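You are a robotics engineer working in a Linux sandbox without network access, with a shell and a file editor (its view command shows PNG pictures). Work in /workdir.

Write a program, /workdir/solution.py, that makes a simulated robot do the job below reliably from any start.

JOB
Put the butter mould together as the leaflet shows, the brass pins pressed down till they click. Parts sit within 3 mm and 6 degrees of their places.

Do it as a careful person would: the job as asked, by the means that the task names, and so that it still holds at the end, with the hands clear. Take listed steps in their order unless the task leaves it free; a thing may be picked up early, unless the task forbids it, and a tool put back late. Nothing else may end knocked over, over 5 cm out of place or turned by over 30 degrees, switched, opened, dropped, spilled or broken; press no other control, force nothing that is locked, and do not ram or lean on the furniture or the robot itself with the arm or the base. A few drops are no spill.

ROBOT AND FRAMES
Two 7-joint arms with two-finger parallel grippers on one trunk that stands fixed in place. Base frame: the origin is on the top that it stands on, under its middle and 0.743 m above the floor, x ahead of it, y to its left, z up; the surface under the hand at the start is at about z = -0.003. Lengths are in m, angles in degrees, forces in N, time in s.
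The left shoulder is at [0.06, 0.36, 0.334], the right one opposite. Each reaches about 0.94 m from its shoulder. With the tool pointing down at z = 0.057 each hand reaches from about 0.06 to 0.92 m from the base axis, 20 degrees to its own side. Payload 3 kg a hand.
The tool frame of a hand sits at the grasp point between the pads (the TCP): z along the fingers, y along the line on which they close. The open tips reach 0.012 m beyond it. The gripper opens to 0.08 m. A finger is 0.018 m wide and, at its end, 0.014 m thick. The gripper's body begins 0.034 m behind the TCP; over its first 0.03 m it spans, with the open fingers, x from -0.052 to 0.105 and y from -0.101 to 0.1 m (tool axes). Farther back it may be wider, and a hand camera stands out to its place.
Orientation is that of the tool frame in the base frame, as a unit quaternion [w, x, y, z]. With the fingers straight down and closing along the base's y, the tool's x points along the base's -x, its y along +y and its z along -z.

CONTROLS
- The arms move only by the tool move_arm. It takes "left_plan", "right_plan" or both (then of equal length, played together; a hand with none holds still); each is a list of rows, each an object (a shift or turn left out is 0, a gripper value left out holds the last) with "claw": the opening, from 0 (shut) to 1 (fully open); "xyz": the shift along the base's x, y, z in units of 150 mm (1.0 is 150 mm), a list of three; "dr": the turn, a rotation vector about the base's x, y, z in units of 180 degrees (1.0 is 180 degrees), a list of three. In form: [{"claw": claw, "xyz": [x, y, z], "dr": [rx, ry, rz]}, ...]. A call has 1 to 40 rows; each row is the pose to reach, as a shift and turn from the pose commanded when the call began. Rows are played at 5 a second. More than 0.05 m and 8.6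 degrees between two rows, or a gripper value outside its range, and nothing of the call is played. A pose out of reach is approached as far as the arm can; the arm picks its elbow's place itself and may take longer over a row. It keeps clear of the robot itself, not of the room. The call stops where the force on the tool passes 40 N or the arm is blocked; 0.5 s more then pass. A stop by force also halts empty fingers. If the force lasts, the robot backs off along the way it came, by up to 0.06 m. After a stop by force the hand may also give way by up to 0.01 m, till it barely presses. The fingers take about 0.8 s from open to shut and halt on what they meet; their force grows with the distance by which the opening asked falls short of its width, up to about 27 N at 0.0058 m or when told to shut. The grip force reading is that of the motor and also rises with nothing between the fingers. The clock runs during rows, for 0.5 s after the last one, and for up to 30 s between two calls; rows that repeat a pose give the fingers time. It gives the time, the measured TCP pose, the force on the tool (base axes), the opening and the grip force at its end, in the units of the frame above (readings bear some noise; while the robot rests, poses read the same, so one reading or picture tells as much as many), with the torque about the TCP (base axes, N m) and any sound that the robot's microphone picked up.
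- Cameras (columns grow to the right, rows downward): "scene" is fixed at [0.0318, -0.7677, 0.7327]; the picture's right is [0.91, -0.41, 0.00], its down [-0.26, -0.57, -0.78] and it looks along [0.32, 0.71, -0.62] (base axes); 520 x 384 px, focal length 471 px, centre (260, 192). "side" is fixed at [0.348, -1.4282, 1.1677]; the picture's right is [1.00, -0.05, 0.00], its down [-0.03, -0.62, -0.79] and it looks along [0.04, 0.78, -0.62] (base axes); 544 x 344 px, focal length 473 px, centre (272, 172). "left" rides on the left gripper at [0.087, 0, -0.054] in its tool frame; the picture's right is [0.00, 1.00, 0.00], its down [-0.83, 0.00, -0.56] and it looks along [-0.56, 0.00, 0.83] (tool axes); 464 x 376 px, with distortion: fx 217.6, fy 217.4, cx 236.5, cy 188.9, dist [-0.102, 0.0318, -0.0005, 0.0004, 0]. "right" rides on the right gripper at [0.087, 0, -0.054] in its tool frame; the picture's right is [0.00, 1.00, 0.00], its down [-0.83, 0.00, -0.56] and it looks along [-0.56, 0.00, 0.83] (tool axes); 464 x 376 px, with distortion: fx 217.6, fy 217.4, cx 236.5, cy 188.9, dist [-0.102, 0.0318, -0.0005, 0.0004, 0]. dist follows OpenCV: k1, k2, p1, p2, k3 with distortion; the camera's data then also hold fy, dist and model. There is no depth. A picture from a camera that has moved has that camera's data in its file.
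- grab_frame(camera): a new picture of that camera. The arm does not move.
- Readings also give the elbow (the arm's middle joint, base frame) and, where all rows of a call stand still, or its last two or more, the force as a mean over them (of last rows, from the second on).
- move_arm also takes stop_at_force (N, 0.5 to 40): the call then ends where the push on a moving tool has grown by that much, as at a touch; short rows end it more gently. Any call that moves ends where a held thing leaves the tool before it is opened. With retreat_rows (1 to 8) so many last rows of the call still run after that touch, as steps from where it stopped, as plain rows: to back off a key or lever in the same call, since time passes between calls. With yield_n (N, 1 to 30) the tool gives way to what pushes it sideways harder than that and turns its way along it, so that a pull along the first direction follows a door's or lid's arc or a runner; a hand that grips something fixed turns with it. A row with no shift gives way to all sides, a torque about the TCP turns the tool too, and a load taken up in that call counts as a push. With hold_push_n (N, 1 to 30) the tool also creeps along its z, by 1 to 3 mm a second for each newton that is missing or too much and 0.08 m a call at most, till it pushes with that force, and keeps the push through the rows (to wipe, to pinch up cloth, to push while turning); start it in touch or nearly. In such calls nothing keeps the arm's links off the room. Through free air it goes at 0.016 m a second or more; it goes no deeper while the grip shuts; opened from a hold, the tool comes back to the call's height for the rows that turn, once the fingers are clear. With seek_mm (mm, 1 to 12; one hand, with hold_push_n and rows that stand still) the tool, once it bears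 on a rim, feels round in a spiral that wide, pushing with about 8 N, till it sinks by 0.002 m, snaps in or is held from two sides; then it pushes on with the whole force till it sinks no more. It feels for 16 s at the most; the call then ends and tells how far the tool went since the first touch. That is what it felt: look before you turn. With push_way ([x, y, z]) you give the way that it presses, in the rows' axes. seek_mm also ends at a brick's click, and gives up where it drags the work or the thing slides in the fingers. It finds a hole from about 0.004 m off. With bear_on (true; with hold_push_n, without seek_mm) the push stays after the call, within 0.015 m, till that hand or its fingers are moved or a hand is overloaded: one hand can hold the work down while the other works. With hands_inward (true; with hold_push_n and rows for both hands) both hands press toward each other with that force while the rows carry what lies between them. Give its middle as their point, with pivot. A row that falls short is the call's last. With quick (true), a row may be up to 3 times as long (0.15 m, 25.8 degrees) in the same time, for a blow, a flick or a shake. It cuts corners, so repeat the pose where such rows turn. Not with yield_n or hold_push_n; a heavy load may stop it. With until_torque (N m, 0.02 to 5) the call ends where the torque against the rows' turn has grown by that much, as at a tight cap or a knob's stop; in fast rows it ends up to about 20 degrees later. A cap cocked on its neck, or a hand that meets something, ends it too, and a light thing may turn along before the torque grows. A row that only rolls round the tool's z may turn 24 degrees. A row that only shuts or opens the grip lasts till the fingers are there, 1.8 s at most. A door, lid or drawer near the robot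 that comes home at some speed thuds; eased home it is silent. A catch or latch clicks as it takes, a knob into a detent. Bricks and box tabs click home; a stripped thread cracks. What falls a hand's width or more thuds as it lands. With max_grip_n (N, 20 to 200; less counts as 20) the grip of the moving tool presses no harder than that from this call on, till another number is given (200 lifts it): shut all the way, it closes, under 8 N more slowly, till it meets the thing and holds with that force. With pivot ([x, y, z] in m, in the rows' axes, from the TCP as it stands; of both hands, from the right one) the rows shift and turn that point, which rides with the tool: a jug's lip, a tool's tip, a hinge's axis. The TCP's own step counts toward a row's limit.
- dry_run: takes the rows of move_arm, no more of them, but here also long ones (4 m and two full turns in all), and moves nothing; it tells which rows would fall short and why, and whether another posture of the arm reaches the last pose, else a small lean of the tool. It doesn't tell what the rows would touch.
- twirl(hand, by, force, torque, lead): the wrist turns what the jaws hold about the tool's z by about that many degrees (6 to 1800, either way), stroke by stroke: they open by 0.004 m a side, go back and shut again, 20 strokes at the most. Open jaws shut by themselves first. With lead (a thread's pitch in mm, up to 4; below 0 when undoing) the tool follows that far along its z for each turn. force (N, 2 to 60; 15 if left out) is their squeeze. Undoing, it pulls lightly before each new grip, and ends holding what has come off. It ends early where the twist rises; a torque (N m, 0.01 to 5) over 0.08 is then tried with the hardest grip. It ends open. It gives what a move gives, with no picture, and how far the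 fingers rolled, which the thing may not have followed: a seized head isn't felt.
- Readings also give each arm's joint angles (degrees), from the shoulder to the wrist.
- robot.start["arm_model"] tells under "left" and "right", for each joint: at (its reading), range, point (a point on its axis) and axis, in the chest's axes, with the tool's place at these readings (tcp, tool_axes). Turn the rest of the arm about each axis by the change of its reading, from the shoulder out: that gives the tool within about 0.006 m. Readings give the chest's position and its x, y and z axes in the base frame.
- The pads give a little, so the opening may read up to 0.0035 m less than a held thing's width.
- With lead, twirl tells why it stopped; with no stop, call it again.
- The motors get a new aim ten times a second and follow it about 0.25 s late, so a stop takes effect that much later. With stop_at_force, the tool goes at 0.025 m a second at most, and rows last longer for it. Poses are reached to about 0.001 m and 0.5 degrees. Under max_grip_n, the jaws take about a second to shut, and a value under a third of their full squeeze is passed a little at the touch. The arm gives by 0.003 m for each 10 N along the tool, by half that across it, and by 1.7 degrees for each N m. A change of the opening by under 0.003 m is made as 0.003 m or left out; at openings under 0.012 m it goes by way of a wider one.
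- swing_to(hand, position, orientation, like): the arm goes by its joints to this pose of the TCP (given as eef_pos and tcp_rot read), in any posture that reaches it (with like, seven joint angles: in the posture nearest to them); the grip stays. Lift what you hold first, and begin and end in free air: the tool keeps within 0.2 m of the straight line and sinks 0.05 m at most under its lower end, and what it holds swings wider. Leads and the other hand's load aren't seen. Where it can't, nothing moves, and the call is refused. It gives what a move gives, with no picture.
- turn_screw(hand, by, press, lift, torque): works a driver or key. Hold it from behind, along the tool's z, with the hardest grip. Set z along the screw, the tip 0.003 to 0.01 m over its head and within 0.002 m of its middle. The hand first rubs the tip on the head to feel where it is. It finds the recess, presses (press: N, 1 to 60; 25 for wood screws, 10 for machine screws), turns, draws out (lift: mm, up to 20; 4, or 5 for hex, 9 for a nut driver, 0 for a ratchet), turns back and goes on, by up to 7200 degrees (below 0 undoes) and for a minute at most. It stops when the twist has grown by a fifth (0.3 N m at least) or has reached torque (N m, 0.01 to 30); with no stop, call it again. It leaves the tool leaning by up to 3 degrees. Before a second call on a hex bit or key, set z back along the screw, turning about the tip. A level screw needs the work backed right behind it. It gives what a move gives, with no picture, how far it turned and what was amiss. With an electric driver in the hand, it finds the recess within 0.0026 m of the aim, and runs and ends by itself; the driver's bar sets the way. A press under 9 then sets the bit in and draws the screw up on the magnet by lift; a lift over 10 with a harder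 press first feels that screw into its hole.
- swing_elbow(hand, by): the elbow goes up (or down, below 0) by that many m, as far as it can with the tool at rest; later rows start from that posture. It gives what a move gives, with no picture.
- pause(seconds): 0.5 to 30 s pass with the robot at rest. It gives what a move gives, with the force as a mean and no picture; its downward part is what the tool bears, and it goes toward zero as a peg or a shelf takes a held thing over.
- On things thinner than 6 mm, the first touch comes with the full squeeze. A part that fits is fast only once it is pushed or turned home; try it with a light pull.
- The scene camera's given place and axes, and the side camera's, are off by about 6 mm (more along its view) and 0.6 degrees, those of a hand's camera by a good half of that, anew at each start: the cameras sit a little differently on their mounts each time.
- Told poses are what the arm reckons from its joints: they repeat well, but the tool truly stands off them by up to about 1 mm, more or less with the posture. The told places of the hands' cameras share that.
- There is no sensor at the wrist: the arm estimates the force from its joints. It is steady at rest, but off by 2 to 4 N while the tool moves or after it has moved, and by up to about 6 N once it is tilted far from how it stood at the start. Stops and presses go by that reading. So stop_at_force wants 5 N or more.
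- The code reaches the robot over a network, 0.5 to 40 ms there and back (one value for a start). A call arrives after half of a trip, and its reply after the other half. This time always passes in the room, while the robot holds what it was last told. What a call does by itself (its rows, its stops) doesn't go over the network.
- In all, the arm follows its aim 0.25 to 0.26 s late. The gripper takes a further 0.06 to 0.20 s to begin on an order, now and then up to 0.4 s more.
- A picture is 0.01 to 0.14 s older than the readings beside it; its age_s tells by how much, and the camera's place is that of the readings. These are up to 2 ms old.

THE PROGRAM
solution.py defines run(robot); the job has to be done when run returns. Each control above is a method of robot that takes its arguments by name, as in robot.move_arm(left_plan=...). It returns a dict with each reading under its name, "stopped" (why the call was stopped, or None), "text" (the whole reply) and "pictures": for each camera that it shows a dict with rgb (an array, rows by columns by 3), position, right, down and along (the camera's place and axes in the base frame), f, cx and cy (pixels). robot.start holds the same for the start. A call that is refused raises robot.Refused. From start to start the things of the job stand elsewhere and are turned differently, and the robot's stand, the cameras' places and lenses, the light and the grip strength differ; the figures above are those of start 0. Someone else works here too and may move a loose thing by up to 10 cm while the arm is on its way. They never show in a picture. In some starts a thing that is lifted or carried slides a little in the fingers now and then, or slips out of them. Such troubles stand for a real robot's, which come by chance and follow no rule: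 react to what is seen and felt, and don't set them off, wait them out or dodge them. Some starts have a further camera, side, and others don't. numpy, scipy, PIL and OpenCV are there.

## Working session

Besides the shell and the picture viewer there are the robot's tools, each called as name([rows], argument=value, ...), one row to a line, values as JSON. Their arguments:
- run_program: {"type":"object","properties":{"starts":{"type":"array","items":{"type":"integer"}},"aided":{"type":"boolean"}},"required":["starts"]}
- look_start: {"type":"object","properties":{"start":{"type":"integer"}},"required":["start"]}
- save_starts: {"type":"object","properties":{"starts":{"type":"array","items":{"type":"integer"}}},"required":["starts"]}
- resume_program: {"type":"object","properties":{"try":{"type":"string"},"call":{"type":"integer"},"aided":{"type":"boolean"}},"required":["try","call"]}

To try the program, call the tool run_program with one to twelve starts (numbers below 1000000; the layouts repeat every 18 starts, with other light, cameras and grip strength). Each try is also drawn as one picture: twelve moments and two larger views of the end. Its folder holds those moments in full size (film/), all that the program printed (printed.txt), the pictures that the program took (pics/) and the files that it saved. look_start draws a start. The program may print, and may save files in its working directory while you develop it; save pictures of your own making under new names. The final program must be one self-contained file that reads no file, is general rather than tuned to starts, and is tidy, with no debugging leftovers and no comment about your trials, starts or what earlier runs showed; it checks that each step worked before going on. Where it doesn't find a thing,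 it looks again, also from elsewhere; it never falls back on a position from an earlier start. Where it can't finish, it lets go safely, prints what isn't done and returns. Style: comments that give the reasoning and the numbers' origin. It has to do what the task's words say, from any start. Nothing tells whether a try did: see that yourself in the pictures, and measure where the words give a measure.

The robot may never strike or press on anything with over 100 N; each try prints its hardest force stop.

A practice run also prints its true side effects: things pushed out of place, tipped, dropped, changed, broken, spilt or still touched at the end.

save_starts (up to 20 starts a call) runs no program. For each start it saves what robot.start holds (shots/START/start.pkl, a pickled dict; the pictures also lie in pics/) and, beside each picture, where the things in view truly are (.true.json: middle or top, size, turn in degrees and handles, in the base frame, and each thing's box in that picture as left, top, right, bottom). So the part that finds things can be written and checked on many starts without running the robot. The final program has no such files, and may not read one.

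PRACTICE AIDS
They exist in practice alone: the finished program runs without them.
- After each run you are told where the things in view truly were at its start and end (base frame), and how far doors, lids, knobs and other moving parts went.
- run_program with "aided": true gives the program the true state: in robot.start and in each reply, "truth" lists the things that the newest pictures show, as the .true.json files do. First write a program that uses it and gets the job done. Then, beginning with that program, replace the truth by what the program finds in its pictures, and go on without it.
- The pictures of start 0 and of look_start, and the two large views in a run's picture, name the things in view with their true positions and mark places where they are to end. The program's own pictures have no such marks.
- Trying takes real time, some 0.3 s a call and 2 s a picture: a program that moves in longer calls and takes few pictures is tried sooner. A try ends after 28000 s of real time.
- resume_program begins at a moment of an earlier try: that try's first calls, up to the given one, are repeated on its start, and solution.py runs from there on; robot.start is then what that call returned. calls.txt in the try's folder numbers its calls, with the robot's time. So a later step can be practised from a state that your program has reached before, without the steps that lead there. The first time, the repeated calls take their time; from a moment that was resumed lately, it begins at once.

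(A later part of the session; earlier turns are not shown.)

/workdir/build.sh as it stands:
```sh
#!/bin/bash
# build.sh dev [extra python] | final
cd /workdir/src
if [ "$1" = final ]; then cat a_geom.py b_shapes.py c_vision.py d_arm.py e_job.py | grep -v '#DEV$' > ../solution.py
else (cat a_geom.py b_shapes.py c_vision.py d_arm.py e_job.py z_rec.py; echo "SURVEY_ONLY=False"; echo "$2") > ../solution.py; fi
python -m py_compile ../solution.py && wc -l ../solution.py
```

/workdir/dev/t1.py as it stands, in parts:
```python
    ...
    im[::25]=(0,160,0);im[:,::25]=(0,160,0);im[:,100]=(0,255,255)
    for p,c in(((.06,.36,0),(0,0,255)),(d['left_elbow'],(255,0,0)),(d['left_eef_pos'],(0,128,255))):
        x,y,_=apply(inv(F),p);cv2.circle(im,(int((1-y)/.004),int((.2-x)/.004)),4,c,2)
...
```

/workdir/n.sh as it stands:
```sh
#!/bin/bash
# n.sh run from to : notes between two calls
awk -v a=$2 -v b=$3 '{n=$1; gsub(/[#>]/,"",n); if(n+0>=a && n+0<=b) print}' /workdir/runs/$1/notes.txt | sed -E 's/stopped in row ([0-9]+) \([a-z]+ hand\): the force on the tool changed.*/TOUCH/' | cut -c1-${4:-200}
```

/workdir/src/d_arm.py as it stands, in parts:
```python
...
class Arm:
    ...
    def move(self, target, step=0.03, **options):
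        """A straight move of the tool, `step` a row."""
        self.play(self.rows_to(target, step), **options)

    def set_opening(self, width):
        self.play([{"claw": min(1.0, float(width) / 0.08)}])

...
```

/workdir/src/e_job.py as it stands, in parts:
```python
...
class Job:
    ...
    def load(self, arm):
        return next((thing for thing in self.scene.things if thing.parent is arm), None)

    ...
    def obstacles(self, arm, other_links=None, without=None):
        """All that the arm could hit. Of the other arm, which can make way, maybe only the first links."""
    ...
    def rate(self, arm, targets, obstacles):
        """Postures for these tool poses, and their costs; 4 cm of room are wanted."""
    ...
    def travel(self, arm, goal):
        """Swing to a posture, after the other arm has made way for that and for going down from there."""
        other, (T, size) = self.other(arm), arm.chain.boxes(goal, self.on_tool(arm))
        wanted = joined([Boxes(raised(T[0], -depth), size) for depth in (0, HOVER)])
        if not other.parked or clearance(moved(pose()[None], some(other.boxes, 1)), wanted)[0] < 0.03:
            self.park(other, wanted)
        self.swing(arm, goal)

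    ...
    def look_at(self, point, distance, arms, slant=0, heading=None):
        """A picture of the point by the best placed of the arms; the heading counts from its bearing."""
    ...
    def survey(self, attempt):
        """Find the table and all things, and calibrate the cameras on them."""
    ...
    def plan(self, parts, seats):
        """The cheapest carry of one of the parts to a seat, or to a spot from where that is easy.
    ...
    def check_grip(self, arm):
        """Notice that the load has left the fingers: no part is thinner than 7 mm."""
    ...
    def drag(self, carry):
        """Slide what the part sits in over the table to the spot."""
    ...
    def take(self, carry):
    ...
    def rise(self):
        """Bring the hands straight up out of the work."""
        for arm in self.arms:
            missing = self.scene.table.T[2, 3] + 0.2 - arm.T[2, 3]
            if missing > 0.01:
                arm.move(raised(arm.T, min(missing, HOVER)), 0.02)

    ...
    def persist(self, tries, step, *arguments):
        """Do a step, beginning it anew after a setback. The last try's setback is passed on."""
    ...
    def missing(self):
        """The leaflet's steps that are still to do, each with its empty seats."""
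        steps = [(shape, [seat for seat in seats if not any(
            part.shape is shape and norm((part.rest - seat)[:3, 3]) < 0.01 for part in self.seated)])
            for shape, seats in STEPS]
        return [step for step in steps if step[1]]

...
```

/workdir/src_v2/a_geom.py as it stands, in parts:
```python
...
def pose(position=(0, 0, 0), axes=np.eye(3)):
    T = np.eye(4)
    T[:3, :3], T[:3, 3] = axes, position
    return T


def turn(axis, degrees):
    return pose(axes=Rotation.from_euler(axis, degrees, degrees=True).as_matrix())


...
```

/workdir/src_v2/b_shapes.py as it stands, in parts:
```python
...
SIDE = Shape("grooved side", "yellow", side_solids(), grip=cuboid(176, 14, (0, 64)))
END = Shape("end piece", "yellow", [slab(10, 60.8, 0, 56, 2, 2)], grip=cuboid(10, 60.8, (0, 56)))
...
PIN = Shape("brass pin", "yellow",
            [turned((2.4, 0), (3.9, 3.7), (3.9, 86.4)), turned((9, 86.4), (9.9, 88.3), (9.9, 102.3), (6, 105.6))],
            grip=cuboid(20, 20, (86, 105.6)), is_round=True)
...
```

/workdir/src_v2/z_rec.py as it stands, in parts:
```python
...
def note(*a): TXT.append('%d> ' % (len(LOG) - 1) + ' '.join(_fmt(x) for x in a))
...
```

```bash
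cd /workdir && cat dev/lib.py dev/ed.py dev/show.py; cat dev/sim.py dev/t5.py; ls dev
```

```text
import pickle,time,sys,functools,os
exec(''.join(open('/workdir/src/'+f).read() for f in('a_geom.py','b_shapes.py','c_vision.py','d_arm.py','e_job.py') if os.path.exists('/workdir/src/'+f)))
np.set_printoptions(suppress=True,linewidth=220)
NAMES={'butter mould base':BASE,'carved print block':BLOCK,'grooved side':SIDE,'end piece':END,'wooden yoke':YOKE,'brass pin':PIN,'butter presser':PRESSER,'long drainer':LONG_DRAINER,'short drainer':SHORT_DRAINER,'leaflet':LEAFLET}
TR=pickle.load(open('/workdir/dev/truth18.pkl','rb'))
U=np.array([1e3]*3+[57.3]*3)
if 'STAND' not in globals():STAND = joined([boxes_around([cuboid(110,110,(0,60)),cuboid((-110,70),56,(60,115))],.005),capsule(np.array([0,0,.11]),(-.12,0,.9),.03)])
def tposes(th): return [(NAMES[t['name']],pose([*t['centre'][:2],t['foot_top_z'][0]])@turn('z',t['yaw']+90*(t['name']=='leaflet'))) for t in th]
def terr(th,tp):
    e=[to_vector(inv(T@E)@th.T)*U for k,T in tp if k is th.shape for E in ([pose(),turn('z',180)] if k is SIDE else equal_turns(k))]
    return min(e,key=lambda v:norm(v)).round(1) if e else None
def load(run):
    L=pickle.load(open(f'/workdir/runs/{run}/log.pkl','rb'));rd=dict(L[0][2]);arms={h:Arm(None,h,rd) for h in('left','right')};V={}
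    for i,(n,k,o) in enumerate(L):
        if n=='grab_frame':
            V[i]=View(o['pictures'][k['camera']],arms[k['camera']].mount,joined([STAND]+[a.boxes for a in arms.values()]));V[i].tool=arms[k['camera']].T
        else: rd.update(o)
    return L,arms,V
def overlay(v,sc,k=2,things=None):
    im=cv2.resize(v.image[:,:,::-1].clip(0,255).astype(np.uint8),None,fx=k,fy=k,interpolation=cv2.INTER_CUBIC)
    for t in things or sc.things:
        e=v.edges(t,sc.things,3)
        for u,r,w in zip(v.project(e.points)[0],e.misses,e.weights):
            cv2.circle(im,tuple(np.round(((u+.5)*k-.5)*16).astype(int)),12,(0,255,0) if abs(r)<1 and w>.2 else(0,0,255),-1,cv2.LINE_AA,4)
    return im
def sheet(ims,c,name='a'):
    ims=list(ims)+[ims[0]*0]*(-len(ims)%c)
    cv2.imwrite(f'/workdir/dev/{name}.png',np.vstack([np.hstack(ims[i:i+c]) for i in range(0,len(ims),c)]))
note=lambda *a:None
BYNAME={s.name:s for s in NAMES.values()}
class Fake:
    def __init__(s,st):s.start=st;s.Refused=KeyError
@functools.cache
def logs(run): return pickle.load(open(f'/workdir/runs/{run}/log.pkl','rb')),pickle.load(open(f'/workdir/runs/{run}/state.pkl','rb'))
def mkview(run,j,i):
    L,S=logs(run);rd=dict(L[0][2])
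    for n,k,o in L[:i]:rd.update(o)
    h=L[i][1]['camera']
    return View(L[i][2]['pictures'][h],getattr(j,h).mount,joined([STAND]+[Arm(None,a,rd).boxes for a in('left','right')]))
def restore(run,i):
    """job as it stood after working on picture i; that view; its arm"""
    L,S=logs(run);rd=dict(L[0][2])
    for n,k,o in L[:i]:rd.update(o)
    j=Job(Fake(rd));st=S[i];sc=j.scene;sc.table.rest,sc.table.offset=st['table'];j.room=ROOM
    for a in j.arms:a.mount.offset=st['mounts'][a.hand]
    sc.things=[Thing(BYNAME[t[0]],None,t[2],t[4]) for t in st['things']]
    for th,t in zip(sc.things,st['things']):
        th.parent=sc.table if t[1]=='table' else getattr(j,t[1]) if isinstance(t[1],str) else sc.things[t[1]];th.offset=t[3]
        if t[5]:j.seated.append(th)
        if th.shape is BASE:j.base=th
    return j,mkview(run,j,i),getattr(j,L[i][1]['camera'])
def err(x,run,i):
    L,S=logs(run);tr=L[i][2].get('truth',[])
    c=apply(x.T,(x.shape.corners.min(0)+x.shape.corners.max(0))/2);yaw=np.degrees(np.arctan2(x.T[1,0],x.T[0,0]));per=360/len(equal_turns(x.shape))
    e=[np.r_[(c-t['centre'])*1e3,(yaw-t['yaw']-90*(x.shape is LEAFLET)+per/2)%per-per/2,np.degrees(np.arccos(min(1,x.T[2,2])))-t['tilt']] for t in tr if NAMES.get(t['name']) is x.shape]
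    return min(e,key=lambda v:norm(v[:3])).round(1) if e else np.full(5,np.nan)
def truths(run,calls,names=('side','end','yoke','pin','block','presser')):
    """true poses of the parts on the base, in its frame"""
    L,S=logs(run)
    for i in calls:
        tr=L[i][2].get('truth',[]);b=[t for t in tr if 'base' in t['name']]
        if not b:continue
        B=inv(pose([*b[0]['centre'][:2],b[0]['foot_top_z'][0]])@turn('z',b[0]['yaw']));out=[]
        for t in tr:
            p=apply(B,t['centre'])*1e3
            if any(n in t['name'] for n in names) and abs(p[0])<110 and abs(p[1])<60:out.append('%s(%.0f %.0f %.0f y%.0f t%.0f)'%(t['name'].split()[-1][:3],*p,(t['yaw']-b[0]['yaw']+90)%180-90,t['tilt']))
        print(i,*out)
def pics(run,a=0,b=9999): return [i for i,l in enumerate(logs(run)[0]) if l[0]=='grab_frame' and a<=i<=b]
class Ed:
    def __init__(s,f): s.f='/workdir/src/'+f; s.s=open(s.f).read()
    def __enter__(s): return s
    def __exit__(s,e,*a):
        if e is None: open(s.f,'w').write(s.s)
    def r(s,a,b):
        assert s.s.count(a)==1,(s.s.count(a),a); s.s=s.s.replace(a,b)
    def span(s,a,b,new):
        assert s.s.count(a)==1,(s.s.count(a),a); i=s.s.index(a);j=s.s.index(b,i) if b else len(s.s); s.s=s.s[:i]+new+s.s[j:]
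import pickle,cv2,numpy as np,sys
# show.py out cols scale run:call,call ...
ims=[]
for a in sys.argv[4:]:
    r,_,c=a.partition(':');L=pickle.load(open(f'/workdir/runs/{r}/log.pkl','rb'))
    sel=None
    if c:
        sel=[]
        for x in c.split(','):
            lo,_,hi=x.partition('-');sel+=range(int(lo),int(hi or lo)+1)
    for i,(n,k,o) in enumerate(L):
        if n=='grab_frame' and (sel is None or i in sel):
            im=o['pictures'][k['camera']]['rgb'][:,:,::-1].copy();s=float(sys.argv[3]);im=cv2.resize(im,(int(464*s),int(376*s)),interpolation=cv2.INTER_AREA if s<1 else cv2.INTER_CUBIC)
            cv2.putText(im,f'{r} #{i} {k["camera"][0]}',(3,14),0,.45,(0,0,255),1);ims.append(im)
c=int(sys.argv[2]);ims+=[ims[0]*0]*(-len(ims)%c)
cv2.imwrite(f'/workdir/dev/{sys.argv[1]}.png',np.vstack([np.hstack(ims[i:i+c]) for i in range(0,len(ims),c)]))
from lib import *
import lib,copy
ST=pickle.load(open('/workdir/shots/0/start.pkl','rb'));ST.pop('pictures')
class Kin(Fake):
    def swing_to(s,hand,position,orientation,like):
        s.n+=1;return {hand+'_eef_pos':position,hand+'_tcp_rot':orientation,hand+'_joint angles':like,'stopped':None}
def layout(i,k):
    tp=tposes(TR[i]);lf=lambda tp:[T for s,T in tp if s is LEAFLET][0];D=lf(tposes(TR[k]))@inv(lf(tp));tp=[(s,D@T) for s,T in tp]
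    if sum(s is YOKE for s,T in tp)<2 or not any(s is BLOCK for s,T in tp):print('missing',i)
    if not any(s is LONG_DRAINER for s,T in tp):
        a,b=[T for s,T in tp if s is SIDE];tp.append((LONG_DRAINER,pose((a+b)[:3,3]/2-(0,0,.008),a[:3,:3])@turn('z',90)))
    if not any(s is SHORT_DRAINER for s,T in tp):
        a=np.mean([T[:3,3] for s,T in tp if s is END],0);b=np.mean([T[:3,3] for s,T in tp if s is PIN],0);c=a+(b-a)*4/9;c[2]=a[2]-.016
        tp.append((SHORT_DRAINER,pose(c)@turn('z',np.degrees(np.arctan2(*(b-a)[1::-1]))-90)))
    r=Kin(ST);r.n=0;j=Job(r);sc=j.scene;sc.table.rest=lf(tp)@pose((-.305,.005,0));j.room=ROOM
    sc.table.rest[2,3]=[T for s,T in tp if s is BASE][0][2,3]
    for s,T in tp:
        if s in(SIDE,END,PIN):continue
        t=Thing(s,sc.table,inv(sc.table.T)@T,LYING);sc.things+=[t]+[Thing(p,t,sl,SLOTTED) for p,sl in RACKS.get(s,())]
        t.home=t.local
        if s is BASE:j.base=t
    feet=joined([some(STAND,0,1)]+[grown(a.chain.foot,.005) for a in j.arms])
    if i!=k and min(clearance(moved(t.T[None],t.shape.boxes),feet)[0] for t in sc.things)<0:return None
    for a in j.arms:a.swing(a.chain.best(np.array([a.out(-20*np.sign(a.chain.shoulder[1]),.4,.45)@DOWN]))[0][0],hand_boxes(0),STAND)
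    return j
def play_through(j):
    line=''
    for shape,seats in STEPS:
        seats=list(seats);line+=' '+shape.name.split()[-1][:2]+':';n=0
        while seats:
            parts=[t for t in j.scene.things if t.shape is shape and t not in j.seated];n+=1
            if not parts:break
            try:
                if n>6:raise Setback
                c=j.plan(parts,seats)
            except Setback as e:
                tools,w,_=grasps(shape);ok=lambda T,p:''.join(a.hand[0] for a in j.arms if np.isfinite(j.reach(a,p,T,tools,w)[0].min()))
                line+='XXX(%s>%s) '%([ok(p.T,p) for p in parts],[ok(j.base.T@s,parts[0]) for s in seats]);parts[0].put(j.base,seats.pop(0),SLOTTED);j.seated.append(parts[0]);continue
            if not c.support:
                sup=c.part.parent;d=to_vector(inv(sup.local)@c.spot)*U;sup.put(j.scene.table,c.spot,LYING)
                line+='[%s %s%.0f %s %.0f/%.0f]'%(sup.shape.name[:2],c.arm.hand[0],c.cost,c.part.shape.name[:2],norm(d[:2]),d[5]);continue
            line+='%s%.0f'%(c.arm.hand[0],c.cost)
            try:j.travel(c.arm,c.start)
            except Setback as e:line+='!T'+str(e)[-8:]
            c.part.put(c.arm,inv(c.grasp),HELD);c.arm.readings[c.arm.hand+'_gripper_width']=c.width
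            try:j.travel(c.arm,c.end)
            except Setback as e:line+='!P'+str(e)[-8:]
            c.part.put(c.support,c.spot,SLOTTED)
            if c.support is j.base:j.seated.append(c.part);seats=[s for s in seats if norm((s-c.spot)[:3,3])>.01];line+=' '
            else:line+='>'
    return line
if __name__=='__main__':
    keys=list(TR);par=int(sys.argv[1])
    pairs=[(i,i) for i in keys] if len(sys.argv)<3 else [tuple(np.random.default_rng(n).choice(keys,2,replace=False)) for n in range(int(sys.argv[2]))]
    for i,k in pairs[par::2]:
        j=layout(i,k);t0=time.time()
        if j:print('%2d/%2d'%(i,k),play_through(j),'sw',j.robot.n,'%.0fs'%(time.time()-t0),flush=True)
from sim import *
R0=Arm.route
def why(s,q,tool,obs):
    b=s.chain.boxes(q[None],tool);b.size[5:9,3]+=.01
    M=np.array([[clearance(some(b,i,i+1),some(obs,k,k+1))[0] for k in range(len(obs.size))] for i in range(5,len(b.size))])
    i,k=np.unravel_index(M.argmin(),M.shape);return (int(i)+5,int(k),round(float(M.min()),3))
def route(s,goal,tool,obs):
    try:return R0(s,goal,tool,obs)
    except Setback:
        q=np.linspace(s.joints,goal,12)
        print(s.hand,np.degrees(s.joints).round(),s.T[:3,3].round(2),'->',np.degrees(goal).round(),s.chain.forward(goal)[0,:3,3].round(2),'other',np.degrees(j.other(s).joints).round(),j.other(s).T[:3,3].round(2))
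        r=s.chain.room(q,tool,obs);print('   ',r.round(3),why(s,q[r.argmin()],tool,obs),len(obs.size));return [goal]
Arm.route=route
for a in sys.argv[1:]:
    i,k=map(int,(a+'/'+a).split('/')[:2])
    j=layout(i,k);print(a,play_through(j))
a.png
all_scene.png
b.png
e1.py
e10.py
e2.py
e3.py
e4.py
e5.py
e6.py
e7.py
e8.py
e9.py
ed.py
feas.py
feas2.py
g2.py
g3.py
g4.py
g5.py
guard.py
guardE.pkl
kin0.py
lay.py
lay.txt
layouts.png
lib.py
lib0.py
ov
p1.py
p2.py
p3.py
p4.py
p5.py
p6.py
plot.py
s0.txt
s1.txt
shapefit.py
shapefit2.py
sheet.py
show.py
sim.py
t1.py
t2.py
t3.py
t4.py
t5.py
t6.py
truth18.pkl
vis0.py
```

```bash
cd /workdir && ls runs/017_start13 runs/017_start25; grep -E '^[0-9]+> ' runs/017_start13/notes.txt | grep -vE 'discover|calibrated' | tail -45 | cut -c1-190; cat runs/017_start13/printed.txt
```

```text
runs/017_start13:
calls.txt
film
film.png
log.pkl
notes.txt
pics
printed.txt
solution.py
state.pkl

runs/017_start25:
calls.txt
film
film.png
log.pkl
notes.txt
pics
printed.txt
solution.py
state.pkl
284> held <yoke off[0.6 -0.3 -0.2 0.2 0 0] err[0.2 0.4 -0.2 -0.1 0]> 0.90 0.89 -0.08
284> track <base off[-1.5 -0.4 -0 0 0.2 0.9] err[0.4 1.1 -0.2 -0.1 0]> 0.85 451
287> short 0.01 1 <yoke off[0 0 0 0 0 0] err[-0.3 0.8 -0.4 -0.1 0]>
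291> track <base off[-1.5 -0.3 0 0 0.2 0.9] err[0.5 1.2 -0.1 -0.1 0]> 0.87 645
291> seat <yoke off[0.1 0.2 -0 -0 -0 -0.1] err[-0.3 1.2 -0.4 -0.2 0]> 0.91 137
292> plan right <yoke off[-2.3 -13.9 0 0 0 32.2] err[-0.9 0.4 -0.1 0.2 0]> 2.10 [-0 0 -0.037 0.369 0.369 -1.539] seat [-0.078 0 0.058]
296> track <yoke off[-1.5 -13.9 -0.1 0 -0 32.1] err[-0.1 0.3 -0.2 0.1 0]> 0.94 90
296> aim <yoke off[-1.5 -13.9 -0.1 0 -0 32.1] err[-0.1 0.3 -0.2 0.1 0]> 0.94 90
300> track <yoke off[-1.5 -14 -0.1 -0 0 32.1] err[-0.2 0.2 -0.3 0.1 0]> 0.95 123
300> aim <yoke off[-1.5 -14 -0.1 -0 0 32.1] err[-0.2 0.2 -0.3 0.1 0]> 0.95 123
306> SETBACK the yoke slipped out of the fingers
315> locate <yoke off[0 0 0 0 0 0] err[-0.5 0.1 -0.2 12.5 90]> 0.01 0.88 [0.22 0.39 0.44 0.88]
315> plan right <yoke off[0 0 0 0 0 0] err[-0.5 0.1 -0.2 12.5 90]> 9.59 [-0.008 0.016 -0.028 1.396 0.855 0.855] TABLE [-0.081 -0.252 0.052]
321> track <yoke off[0.1 0.4 0.1 -0 0 -0] err[-0.4 0.5 -0.2 -74.1 90]> 0.89 145
321> aim <yoke off[0.1 0.4 0.1 -0 0 -0] err[-0.4 0.5 -0.2 -74.1 90]> 0.89 145
325> track <yoke off[-0.2 0.1 -0.1 -0.1 0 -0.1] err[-0.6 0.3 -0.3 -87.8 90]> 0.87 176
325> aim <yoke off[-0.2 0.1 -0.1 -0.1 0 -0.1] err[-0.6 0.3 -0.3 -87.8 90]> 0.87 176
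332> REFUSED swing_to it found no way there; nothing moved
352> held <yoke off[0.3 0.7 3.4 -0 -4.1 -1.1] err[-0.3 -1.8 16.5 0.4 90]> 0.42 0.25 1.34
356> held <yoke off[0.1 0.1 -0.6 -0.5 -8.7 -0.1] err[-0.8 0.9 12.4 0.1 90]> 0.37 0.32 -1.72
359> short 11.01 1 <yoke off[0 0 0 0 0 0] err[-0.3 0.8 9.4 0.1 91]>
362> held <yoke off[-0.1 -0.3 0.3 -0.1 -2.8 0.6] err[-1.6 2.1 9.2 0 91]> 0.43 0.35 1.56
365> short 4.59 2 <yoke off[0 0 0 0 0 0] err[-0.2 -1.5 4.5 0.9 90]>
368> plan right <yoke off[0 0 0 0 0 0] err[-18.5 46.2 42.8 -90 90]> 1.04 [-0 0 -0.036 0.192 -0.192 1.562] seat [-0.078 0 0.058]
372> track <yoke off[-0.5 -3.2 0 0 0 6.4] err[4.2 36.5 42.8 0.4 90]> 0.32 43
372> SETBACK the yoke is not where it was
379> locate <yoke off[0 0 0 0 0 0] err[0.3 -0.3 -0.2 27.1 90]> 0.10 0.70 [0.34 0.35 0.44 0.7]
379> plan left <yoke off[0 0 0 0 0 0] err[0.3 -0.3 -0.2 27.1 90]> 10.43 [-0.007 0.016 -0.028 1.315 1.027 1.027] TABLE [-0.09 -0.096 0.052]
385> track <yoke off[0.6 -0 -0.2 -0 -0 -0.1] err[0.8 -0.4 -0.5 -70.8 90]> 0.92 135
385> aim <yoke off[0.6 -0 -0.2 -0 -0 -0.1] err[0.8 -0.4 -0.5 -70.8 90]> 0.92 135
389> track <yoke off[0.5 -0.3 -0.3 0 0 0] err[0.6 -0.6 -0.6 84.9 90]> 0.93 171
389> aim <yoke off[0.5 -0.3 -0.3 0 0 0] err[0.6 -0.6 -0.6 84.9 90]> 0.93 171
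398> held <yoke off[0.2 -0 0 -0.3 0.2 0] err[-0.1 0.3 -0.5 0.2 90]> 0.93 0.93 0.04
402> held <yoke off[0.3 -0 -0.2 -0 -0.1 -0.1] err[0.1 -0.2 0 0.2 90]> 0.90 0.90 -0.16
405> short -0.79 1 <yoke off[0 0 0 0 0 0] err[-0.2 -0.1 -0.9 -0.2 90]>
408> plan left <yoke off[0 0 0 0 0 0] err[-8.3 -16.2 -116.2 11 121]> 3.12 [-0 0 -0.038 0.546 -0.546 1.501] seat [-0.078 0 0.058]
412> track <yoke off[8.2 -4.2 -0 0 -0 20.9] err[32 -24 42.8 88.9 90]> 0.31 37
412> SETBACK the yoke is not where it was
421> locate <yoke off[0 0 0 0 0 0] err[0.1 0.7 -0.2 39.3 90]> 0.04 0.70 [0.26 0.26 0.34 0.7]
421> SETBACK no way was found to bring the yoke to its seat
421> SETBACK no way was found to bring the yoke to its seat
421> SETBACK no way was found to bring the yoke to its seat
421> SETBACK no way was found to bring the yoke to its seat
421> SETBACK no way was found to bring the yoke to its seat
421> SETBACK no way was found to bring the yoke to its seat
Setback: the end piece slipped out of the fingers.
Setback: the end piece slipped out of the fingers.
Setback: the yoke slipped out of the fingers.
Setback: the yoke is not where it was.
Setback: the yoke is not where it was.
Setback: no way was found to bring the yoke to its seat.
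Setback: no way was found to bring the yoke to its seat.
Setback: no way was found to bring the yoke to its seat.
Setback: no way was found to bring the yoke to its seat.
Setback: no way was found to bring the yoke to its seat.
Giving up: no way was found to bring the yoke to its seat.
Not done: yoke, brass pin, presser.
cpu 401 calls 423 pics 74
```

```bash
cd /workdir && grep -nE 'left the tool|thud' runs/0*/notes.txt | cut -c1-260
```

```text
runs/013_start1/notes.txt:85:  #102 move l 137.90 [271.8 -161.5 65.5] [58 29 9 124 -11 28 -71] [1.1 -0.3 -1.6] 9.50 stopped in row 6 (left hand): the held thing left the tool; the commanded pose is now the measured one stopped in row 6 (left hand): the held th
runs/013_start25/notes.txt:684:  #696 swin l 983.70 [317.6 -236.8 416] [66 17 2 83 -1 81 -86] [-1.5 0.6 -6.5] 0.00 stopped (left hand): the held thing left the tool; the commanded pose is now the measured one heard: thud | stopped (left hand): the held thing l
runs/013_start8/notes.txt:725:  #761 move l 1059.20 [500.1 -232.4 99.2] [51 46 3 88 -1 37 -4] [0.2 0.8 -0.2] 0.00 stopped in row 4 (left hand): the held thing left the tool; the commanded pose is now the measured one heard: thud | stopped in row 4 (left hand):
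runs/015_start13/notes.txt:67:  #85 move r 116.00 [452.8 273.6 172.7] [58 46 -0 74 0 61 -102] [-0.7 -1.5 0.2] 0.00 stopped in row 7 (right hand): the held thing left the tool; the commanded pose is now the measured one stopped in row 7 (right hand): the held t
runs/015_start15/notes.txt:152:  #171 swin l 233.90 [567 101.6 274.8] [26 7 1 119 0 54 -44] [0.7 -0.6 -1] 0.00 stopped (left hand): the held thing left the tool; the commanded pose is now the measured one heard: thud | stopped (left hand): the held thing left 
runs/015_start15/notes.txt:348:  #384 swin l 551.70 [502.2 -135.1 234] [48 25 1 98 -1 56 -22] [0.7 0.2 -1] 0.00 stopped (left hand): the held thing left the tool; the commanded pose is now the measured one heard: thud | stopped (left hand): the held thing left
runs/015_start15/notes.txt:446:  #510 swin l 776.70 [349.6 -190.2 322.5] [61 42 2 56 -1 116 1] [2 -0.5 -0.6] 0.00  heard: pop, thud, thud, thud 
runs/017_start13/notes.txt:153:  #177 move l 236.30 [336.3 460 166.5] [-5 -13 -9 158 -17 59 -17] [-0.5 -1.6 -3] 0.00 stopped in row 6 (left hand): the held thing left the tool; the commanded pose is now the measured one stopped in row 6 (left hand): the held t
runs/017_start13/notes.txt:170:  #197 move l 261.70 [349 457.2 88.5] [-3 -1 -14 164 -17 32 -18] [-0.9 0.1 -1.6] 0.00 stopped in row 7 (left hand): the held thing left the tool; the commanded pose is now the measured one stopped in row 7 (left hand): the held t
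runs/017_start13/notes.txt:267:  #305 move r 408.00 [314.6 -270.1 59.8] [-7 7 27 160 -14 41 -0] [-1.3 -2.6 0.7] 0.00 stopped in row 7 (right hand): the held thing left the tool; the commanded pose is now the measured one stopped in row 7 (right hand): the held
runs/017_start25/notes.txt:236:  #269 swin l 385.00 [465 -255.7 161.6] [58 45 2 77 -18 60 -78] [-1 -1 -0.7] 0.00 stopped (left hand): the held thing left the tool; the commanded pose is now the measured one heard: thud | stopped (left hand): the held thing lef
runs/017_start3/notes.txt:69:  #87 move r 112.90 [336.4 393.2 124.8] [68 68 4 40 -4 72 -101] [-0.3 0.4 0.8] 0.00 stopped in row 4 (right hand): the held thing left the tool; the commanded pose is now the measured one stopped in row 4 (right hand): the held thi
```

```bash
cd /workdir && ./n.sh 017_start25 250 300 200; python dev/show.py a 3 1.0 017_start25:270-300
```

```text
  #250 move r 357.30 [518.7 -222.4 39] [3 27 12 130 -5 37 13] [0 1.1 0.3] 26.00   
  #251 move r 359.20 [519 -222.7 99] [2 18 14 132 -2 44 12] [-1.6 1.7 -1.3] 26.00   
  #252 move r 360.70 [519.4 -223.1 194.7] [1 7 14 130 1 57 9] [-1 0.1 -1.3] 26.00   
252> plan left <end off[0 0 0 0 0 0] err[-0.3 -0.7 2.1 -0 0]> 1.48 [-0 0 -0.046 -0.192 0.192 1.562] seat [-0.06 0 0.022]
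  #253 swin r 364.50 [349.8 -705.1 549.4] [-48 -18 -1 106 -0 92 0] [-0.8 1.5 0] 26.00   
  #254 swin l 367.70 [508.3 -223.7 159.2] [50 41 5 86 -21 48 -106] [-2.3 1.5 0.1] 26.00   
  #255 move l 368.40 [508.6 -224.2 159.6] [50 41 5 86 -21 48 -106] [-2.4 1.4 0.3] 26.00   
257> track <end off[0.2 0 -0 0 -0 -0.1] err[-0.2 -0.6 2 -0.1 0]> 0.85 56
257> aim <end off[0.2 0 -0 0 -0 -0.1] err[-0.2 -0.6 2 -0.1 0]> 0.85 56
  #259 move l 371.20 [509.1 -223.6 90.7] [50 48 5 85 -23 42 -104] [-0.1 -0.6 -1.2] 26.00   
261> track <end off[0.4 0.1 0.2 -0 -0 -0.1] err[-0.1 -0.4 2.2 -0.1 0]> 0.81 81
261> aim <end off[0.4 0.1 0.2 -0 -0 -0.1] err[-0.1 -0.4 2.2 -0.1 0]> 0.81 81
  #263 move l 373.30 [509.5 -223.1 71] [50 50 5 85 -24 41 -104] [0.3 1 0.1] 26.00   
  #264 move l 375.20 [508.7 -223.6 39.4] [51 53 4 83 -25 39 -103] [-0.5 0.9 0.7] 26.00   
  #265 move l 376.30 [508.6 -223.6 39.5] [51 53 4 83 -25 39 -102] [-0.3 0.7 1.3] 10.10   
  #266 move l 378.20 [508.1 -223.4 69.8] [52 50 3 85 -22 40 -104] [0.1 -0.2 -0.6] 10.10   
  #267 move l 380.20 [507.9 -222.7 159.2] [50 41 5 86 -21 48 -106] [-0.3 0.8 -1.5] 10.10   
  #268 swin r 383.10 [509.7 -361 550.4] [-0 -18 0 106 0 92 -0] [-0.6 1.3 0.3] 26.00   
  #269 swin l 385.00 [465 -255.7 161.6] [58 45 2 77 -18 60 -78] [-1 -1 -0.7] 0.00 stopped (left hand): the held thing left the tool; the commanded pose is now the measured one heard: thud | stopped (l
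269> SETBACK the left arm did not get through
  #270 move l 386.00 [466.6 -254.3 195.1] [58 42 2 76 -17 63 -78] [-0.1 0.7 0.4] 0.00   
  #271 swin l 388.80 [226.9 -146.8 510] [66 -4 6 98 0 87 -56] [0.7 -0.3 -0.6] 0.00   
  #272 swin l 391.20 [355.8 308.4 750.3] [10 -22 -0 74 0 128 0] [-1 -0.8 0] 0.00   
  #273 swin r 393.10 [466.7 -257.3 212.8] [43 -5 -35 142 18 57 43] [0.8 1.5 -0.6] 26.00   
  #276 swin r 397.10 [465.7 -253.9 213.4] [-12 -5 33 142 -17 57 -43] [-1 0.7 0.9] 26.00   
278> locate <end off[0 0 0 0 0 0] err[-77.1 -80.3 6.6 -2.7 0]> 0.00 0.46 [0.41 0.42 0.42 0.46]
278> plan left <end off[0 0 0 0 0 0] err[-77.1 -80.3 6.6 -2.7 0]> 1.65 [-0 0 -0.046 -0.192 -0.192 -1.562] seat [-0.06 0 0.022]
  #279 swin r 404.60 [274 -776.7 376.1] [-74 -11 15 124 -9 75 -21] [-2 -0.2 -0.3] 26.00   
  #280 swin r 407.80 [-284.4 -649.5 549.8] [-135 -18 -4 106 -1 92 1] [0.5 1.6 -0.7] 26.00   
  #281 swin l 410.50 [239.9 133.4 777.9] [52 -18 0 64 -0 134 -67] [-0.5 0.8 -1.1] 0.00   
  #282 swin l 412.20 [498.1 -63.3 513.7] [37 17 8 67 0 102 -84] [-1.4 1.1 0.7] 0.00   
  #283 swin l 414.60 [279.9 -332.3 185.8] [60 52 17 60 -2 81 -155] [-1.8 0.2 -0.6] 0.00   
  #284 move l 415.80 [280.2 -332.2 186.2] [60 52 17 61 -2 81 -156] [-1.6 1 0.2] 26.00   
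286> track <base off[-0.1 1.2 -0.1 0.3 0 -2] err[0.3 -0.5 2.1 -0.5 0]> 0.67 600
286> aim <end off[0.7 0.1 0 -0 0 0.2] err[-75.5 -80.2 7 -2.5 0]> 0.28 47
  #288 move l 420.40 [282.4 -331.3 116.6] [59 57 17 62 -3 75 -156] [-1.4 1.2 1.4] 26.00   
290> track <base off[-0.3 1.1 -0.4 0.2 0.1 -2] err[0.2 -0.7 1.9 -0.5 0]> 0.70 684
290> aim <end off[-0.6 -0 0 0 -0 0.2] err[-76.5 -81.3 6.8 -2.5 0]> 0.13 55
  #292 move l 424.80 [281.1 -332.3 96.4] [60 59 17 62 -3 73 -156] [-1.6 2 -0.9] 26.00   
  #293 move l 426.50 [281.3 -332.1 67] [60 62 16 61 -4 71 -156] [-1 0.8 0.1] 26.00   
  #294 move l 427.60 [281.4 -332.1 67] [60 62 16 61 -4 71 -156] [-1 0.7 0] 0.00   
  #295 move l 428.80 [281.4 -332.1 67] [60 62 16 61 -4 71 -156] [-1 0.8 0] 26.00   
295> SETBACK the left arm missed the end piece
  #296 move l 430.70 [281.5 -332.5 187] [60 52 17 60 -2 82 -156] [-1.9 0.1 -1.5] 26.00   
296> plan right <end off[-0.6 -0 0 0 -0 0.2] err[-76.5 -81.3 6.8 -2.5 0]> 5.84 [-0 0 -0.057 -0.546 -0.546 -1.501] seat [-0.06 0 0.022]
  #297 swin l 434.90 [497.7 69.9 611.8] [31 5 3 70 -0 111 -56] [-0.6 -0.2 -0.6] 26.00   
  #298 swin l 437.10 [241 132.1 778.1] [51 -18 0 64 0 134 -68] [-0.9 0.4 -0.1] 26.00   
  #299 swin l 439.40 [355.8 307.8 749.9] [10 -22 -0 75 0 127 0] [0.1 0.4 -0.2] 26.00   
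  #300 swin r 442.80 [208.6 -697.6 359.2] [-84 -21 11 134 13 87 -80] [-0.1 1.4 -2.3] 26.00   
```

View /workdir/dev/a.png

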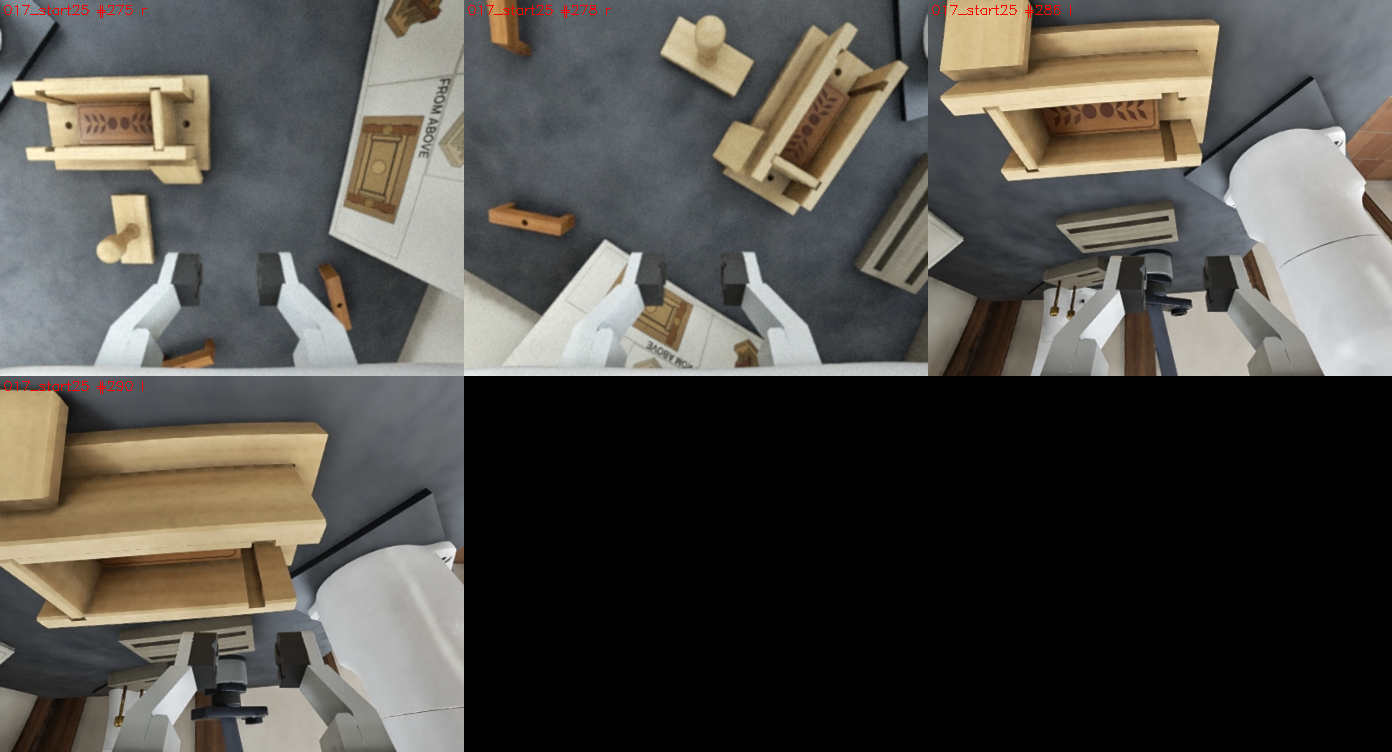

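```bash
cd /workdir && cp -r src src_v3 && cat > src/x_drops.py <<'EOF'
def _run(robot):
    job=Job(robot); job.survey(0); sc=job.scene
    seed=int(abs(robot.start['left_eef_pos'][0])*1e4); rng=np.random.default_rng(seed)
    n=rng.choice([0,1,3,3,5])
    while len(job.seated)<n: job.persist(6,job.advance); job.rise()
    for shape,seats in job.missing():
        for part in [t for t in sc.things if t.shape is shape and t not in job.seated]:
            try:
                for _ in range(3):
                    carry=job.plan([part],seats)
                    if carry.support: break
                    job.drag(carry); job.rise()
                arm=carry.arm
                job.take(carry)
                mode=rng.choice(['source','mould']) if shape in (SIDE,END,PIN) else 'mould'
                if mode=='source':
                    arm.move(pose((*rng.normal(0,.008,2),-rng.uniform(0,.06)))@arm.T@turn('z',rng.normal(0,5)))
                else:
                    job.travel(arm,carry.end)
                    for _ in range(20):
                        T=pose((*rng.uniform(-.06,.06,2),.02))@arm.T@turn('z',rng.uniform(-40,40))
                        q,c=job.rate(arm,T[None],job.obstacles(arm))
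                        if np.isfinite(c[0]): job.travel(arm,q[0]); break
                centre=part.middle*(1,1,0)+(0,0,.02)
                arm.set_opening(.08); sc.things.remove(part); job.rise(); arm.set_opening(0.08)
                note('DROP',shape.name.replace(' ','_'),mode,*[str(round(v,4)) for v in centre])
                for h in (-150,-90,-30,30,90,150): job.look_at(centre,.26,job.arms,24,h)
                note('DROPEND')
                arm.set_opening(0.07)
            except (Setback,robot.Refused) as e:
                print(shape.name,e)
                for a in job.arms:
                    with suppress(Setback): job.check_grip(a)
                    if job.load(a): a.set_opening(.08); sc.things.remove(job.load(a))
                job.rise()
EOF
./build.sh dev "$(cat src/x_drops.py)"; python -c "import cv2; print(cv2.__version__, hasattr(cv2,'createLineSegmentDetector'))"
```

```text
1679 ../solution.py
4.12.0 True
```

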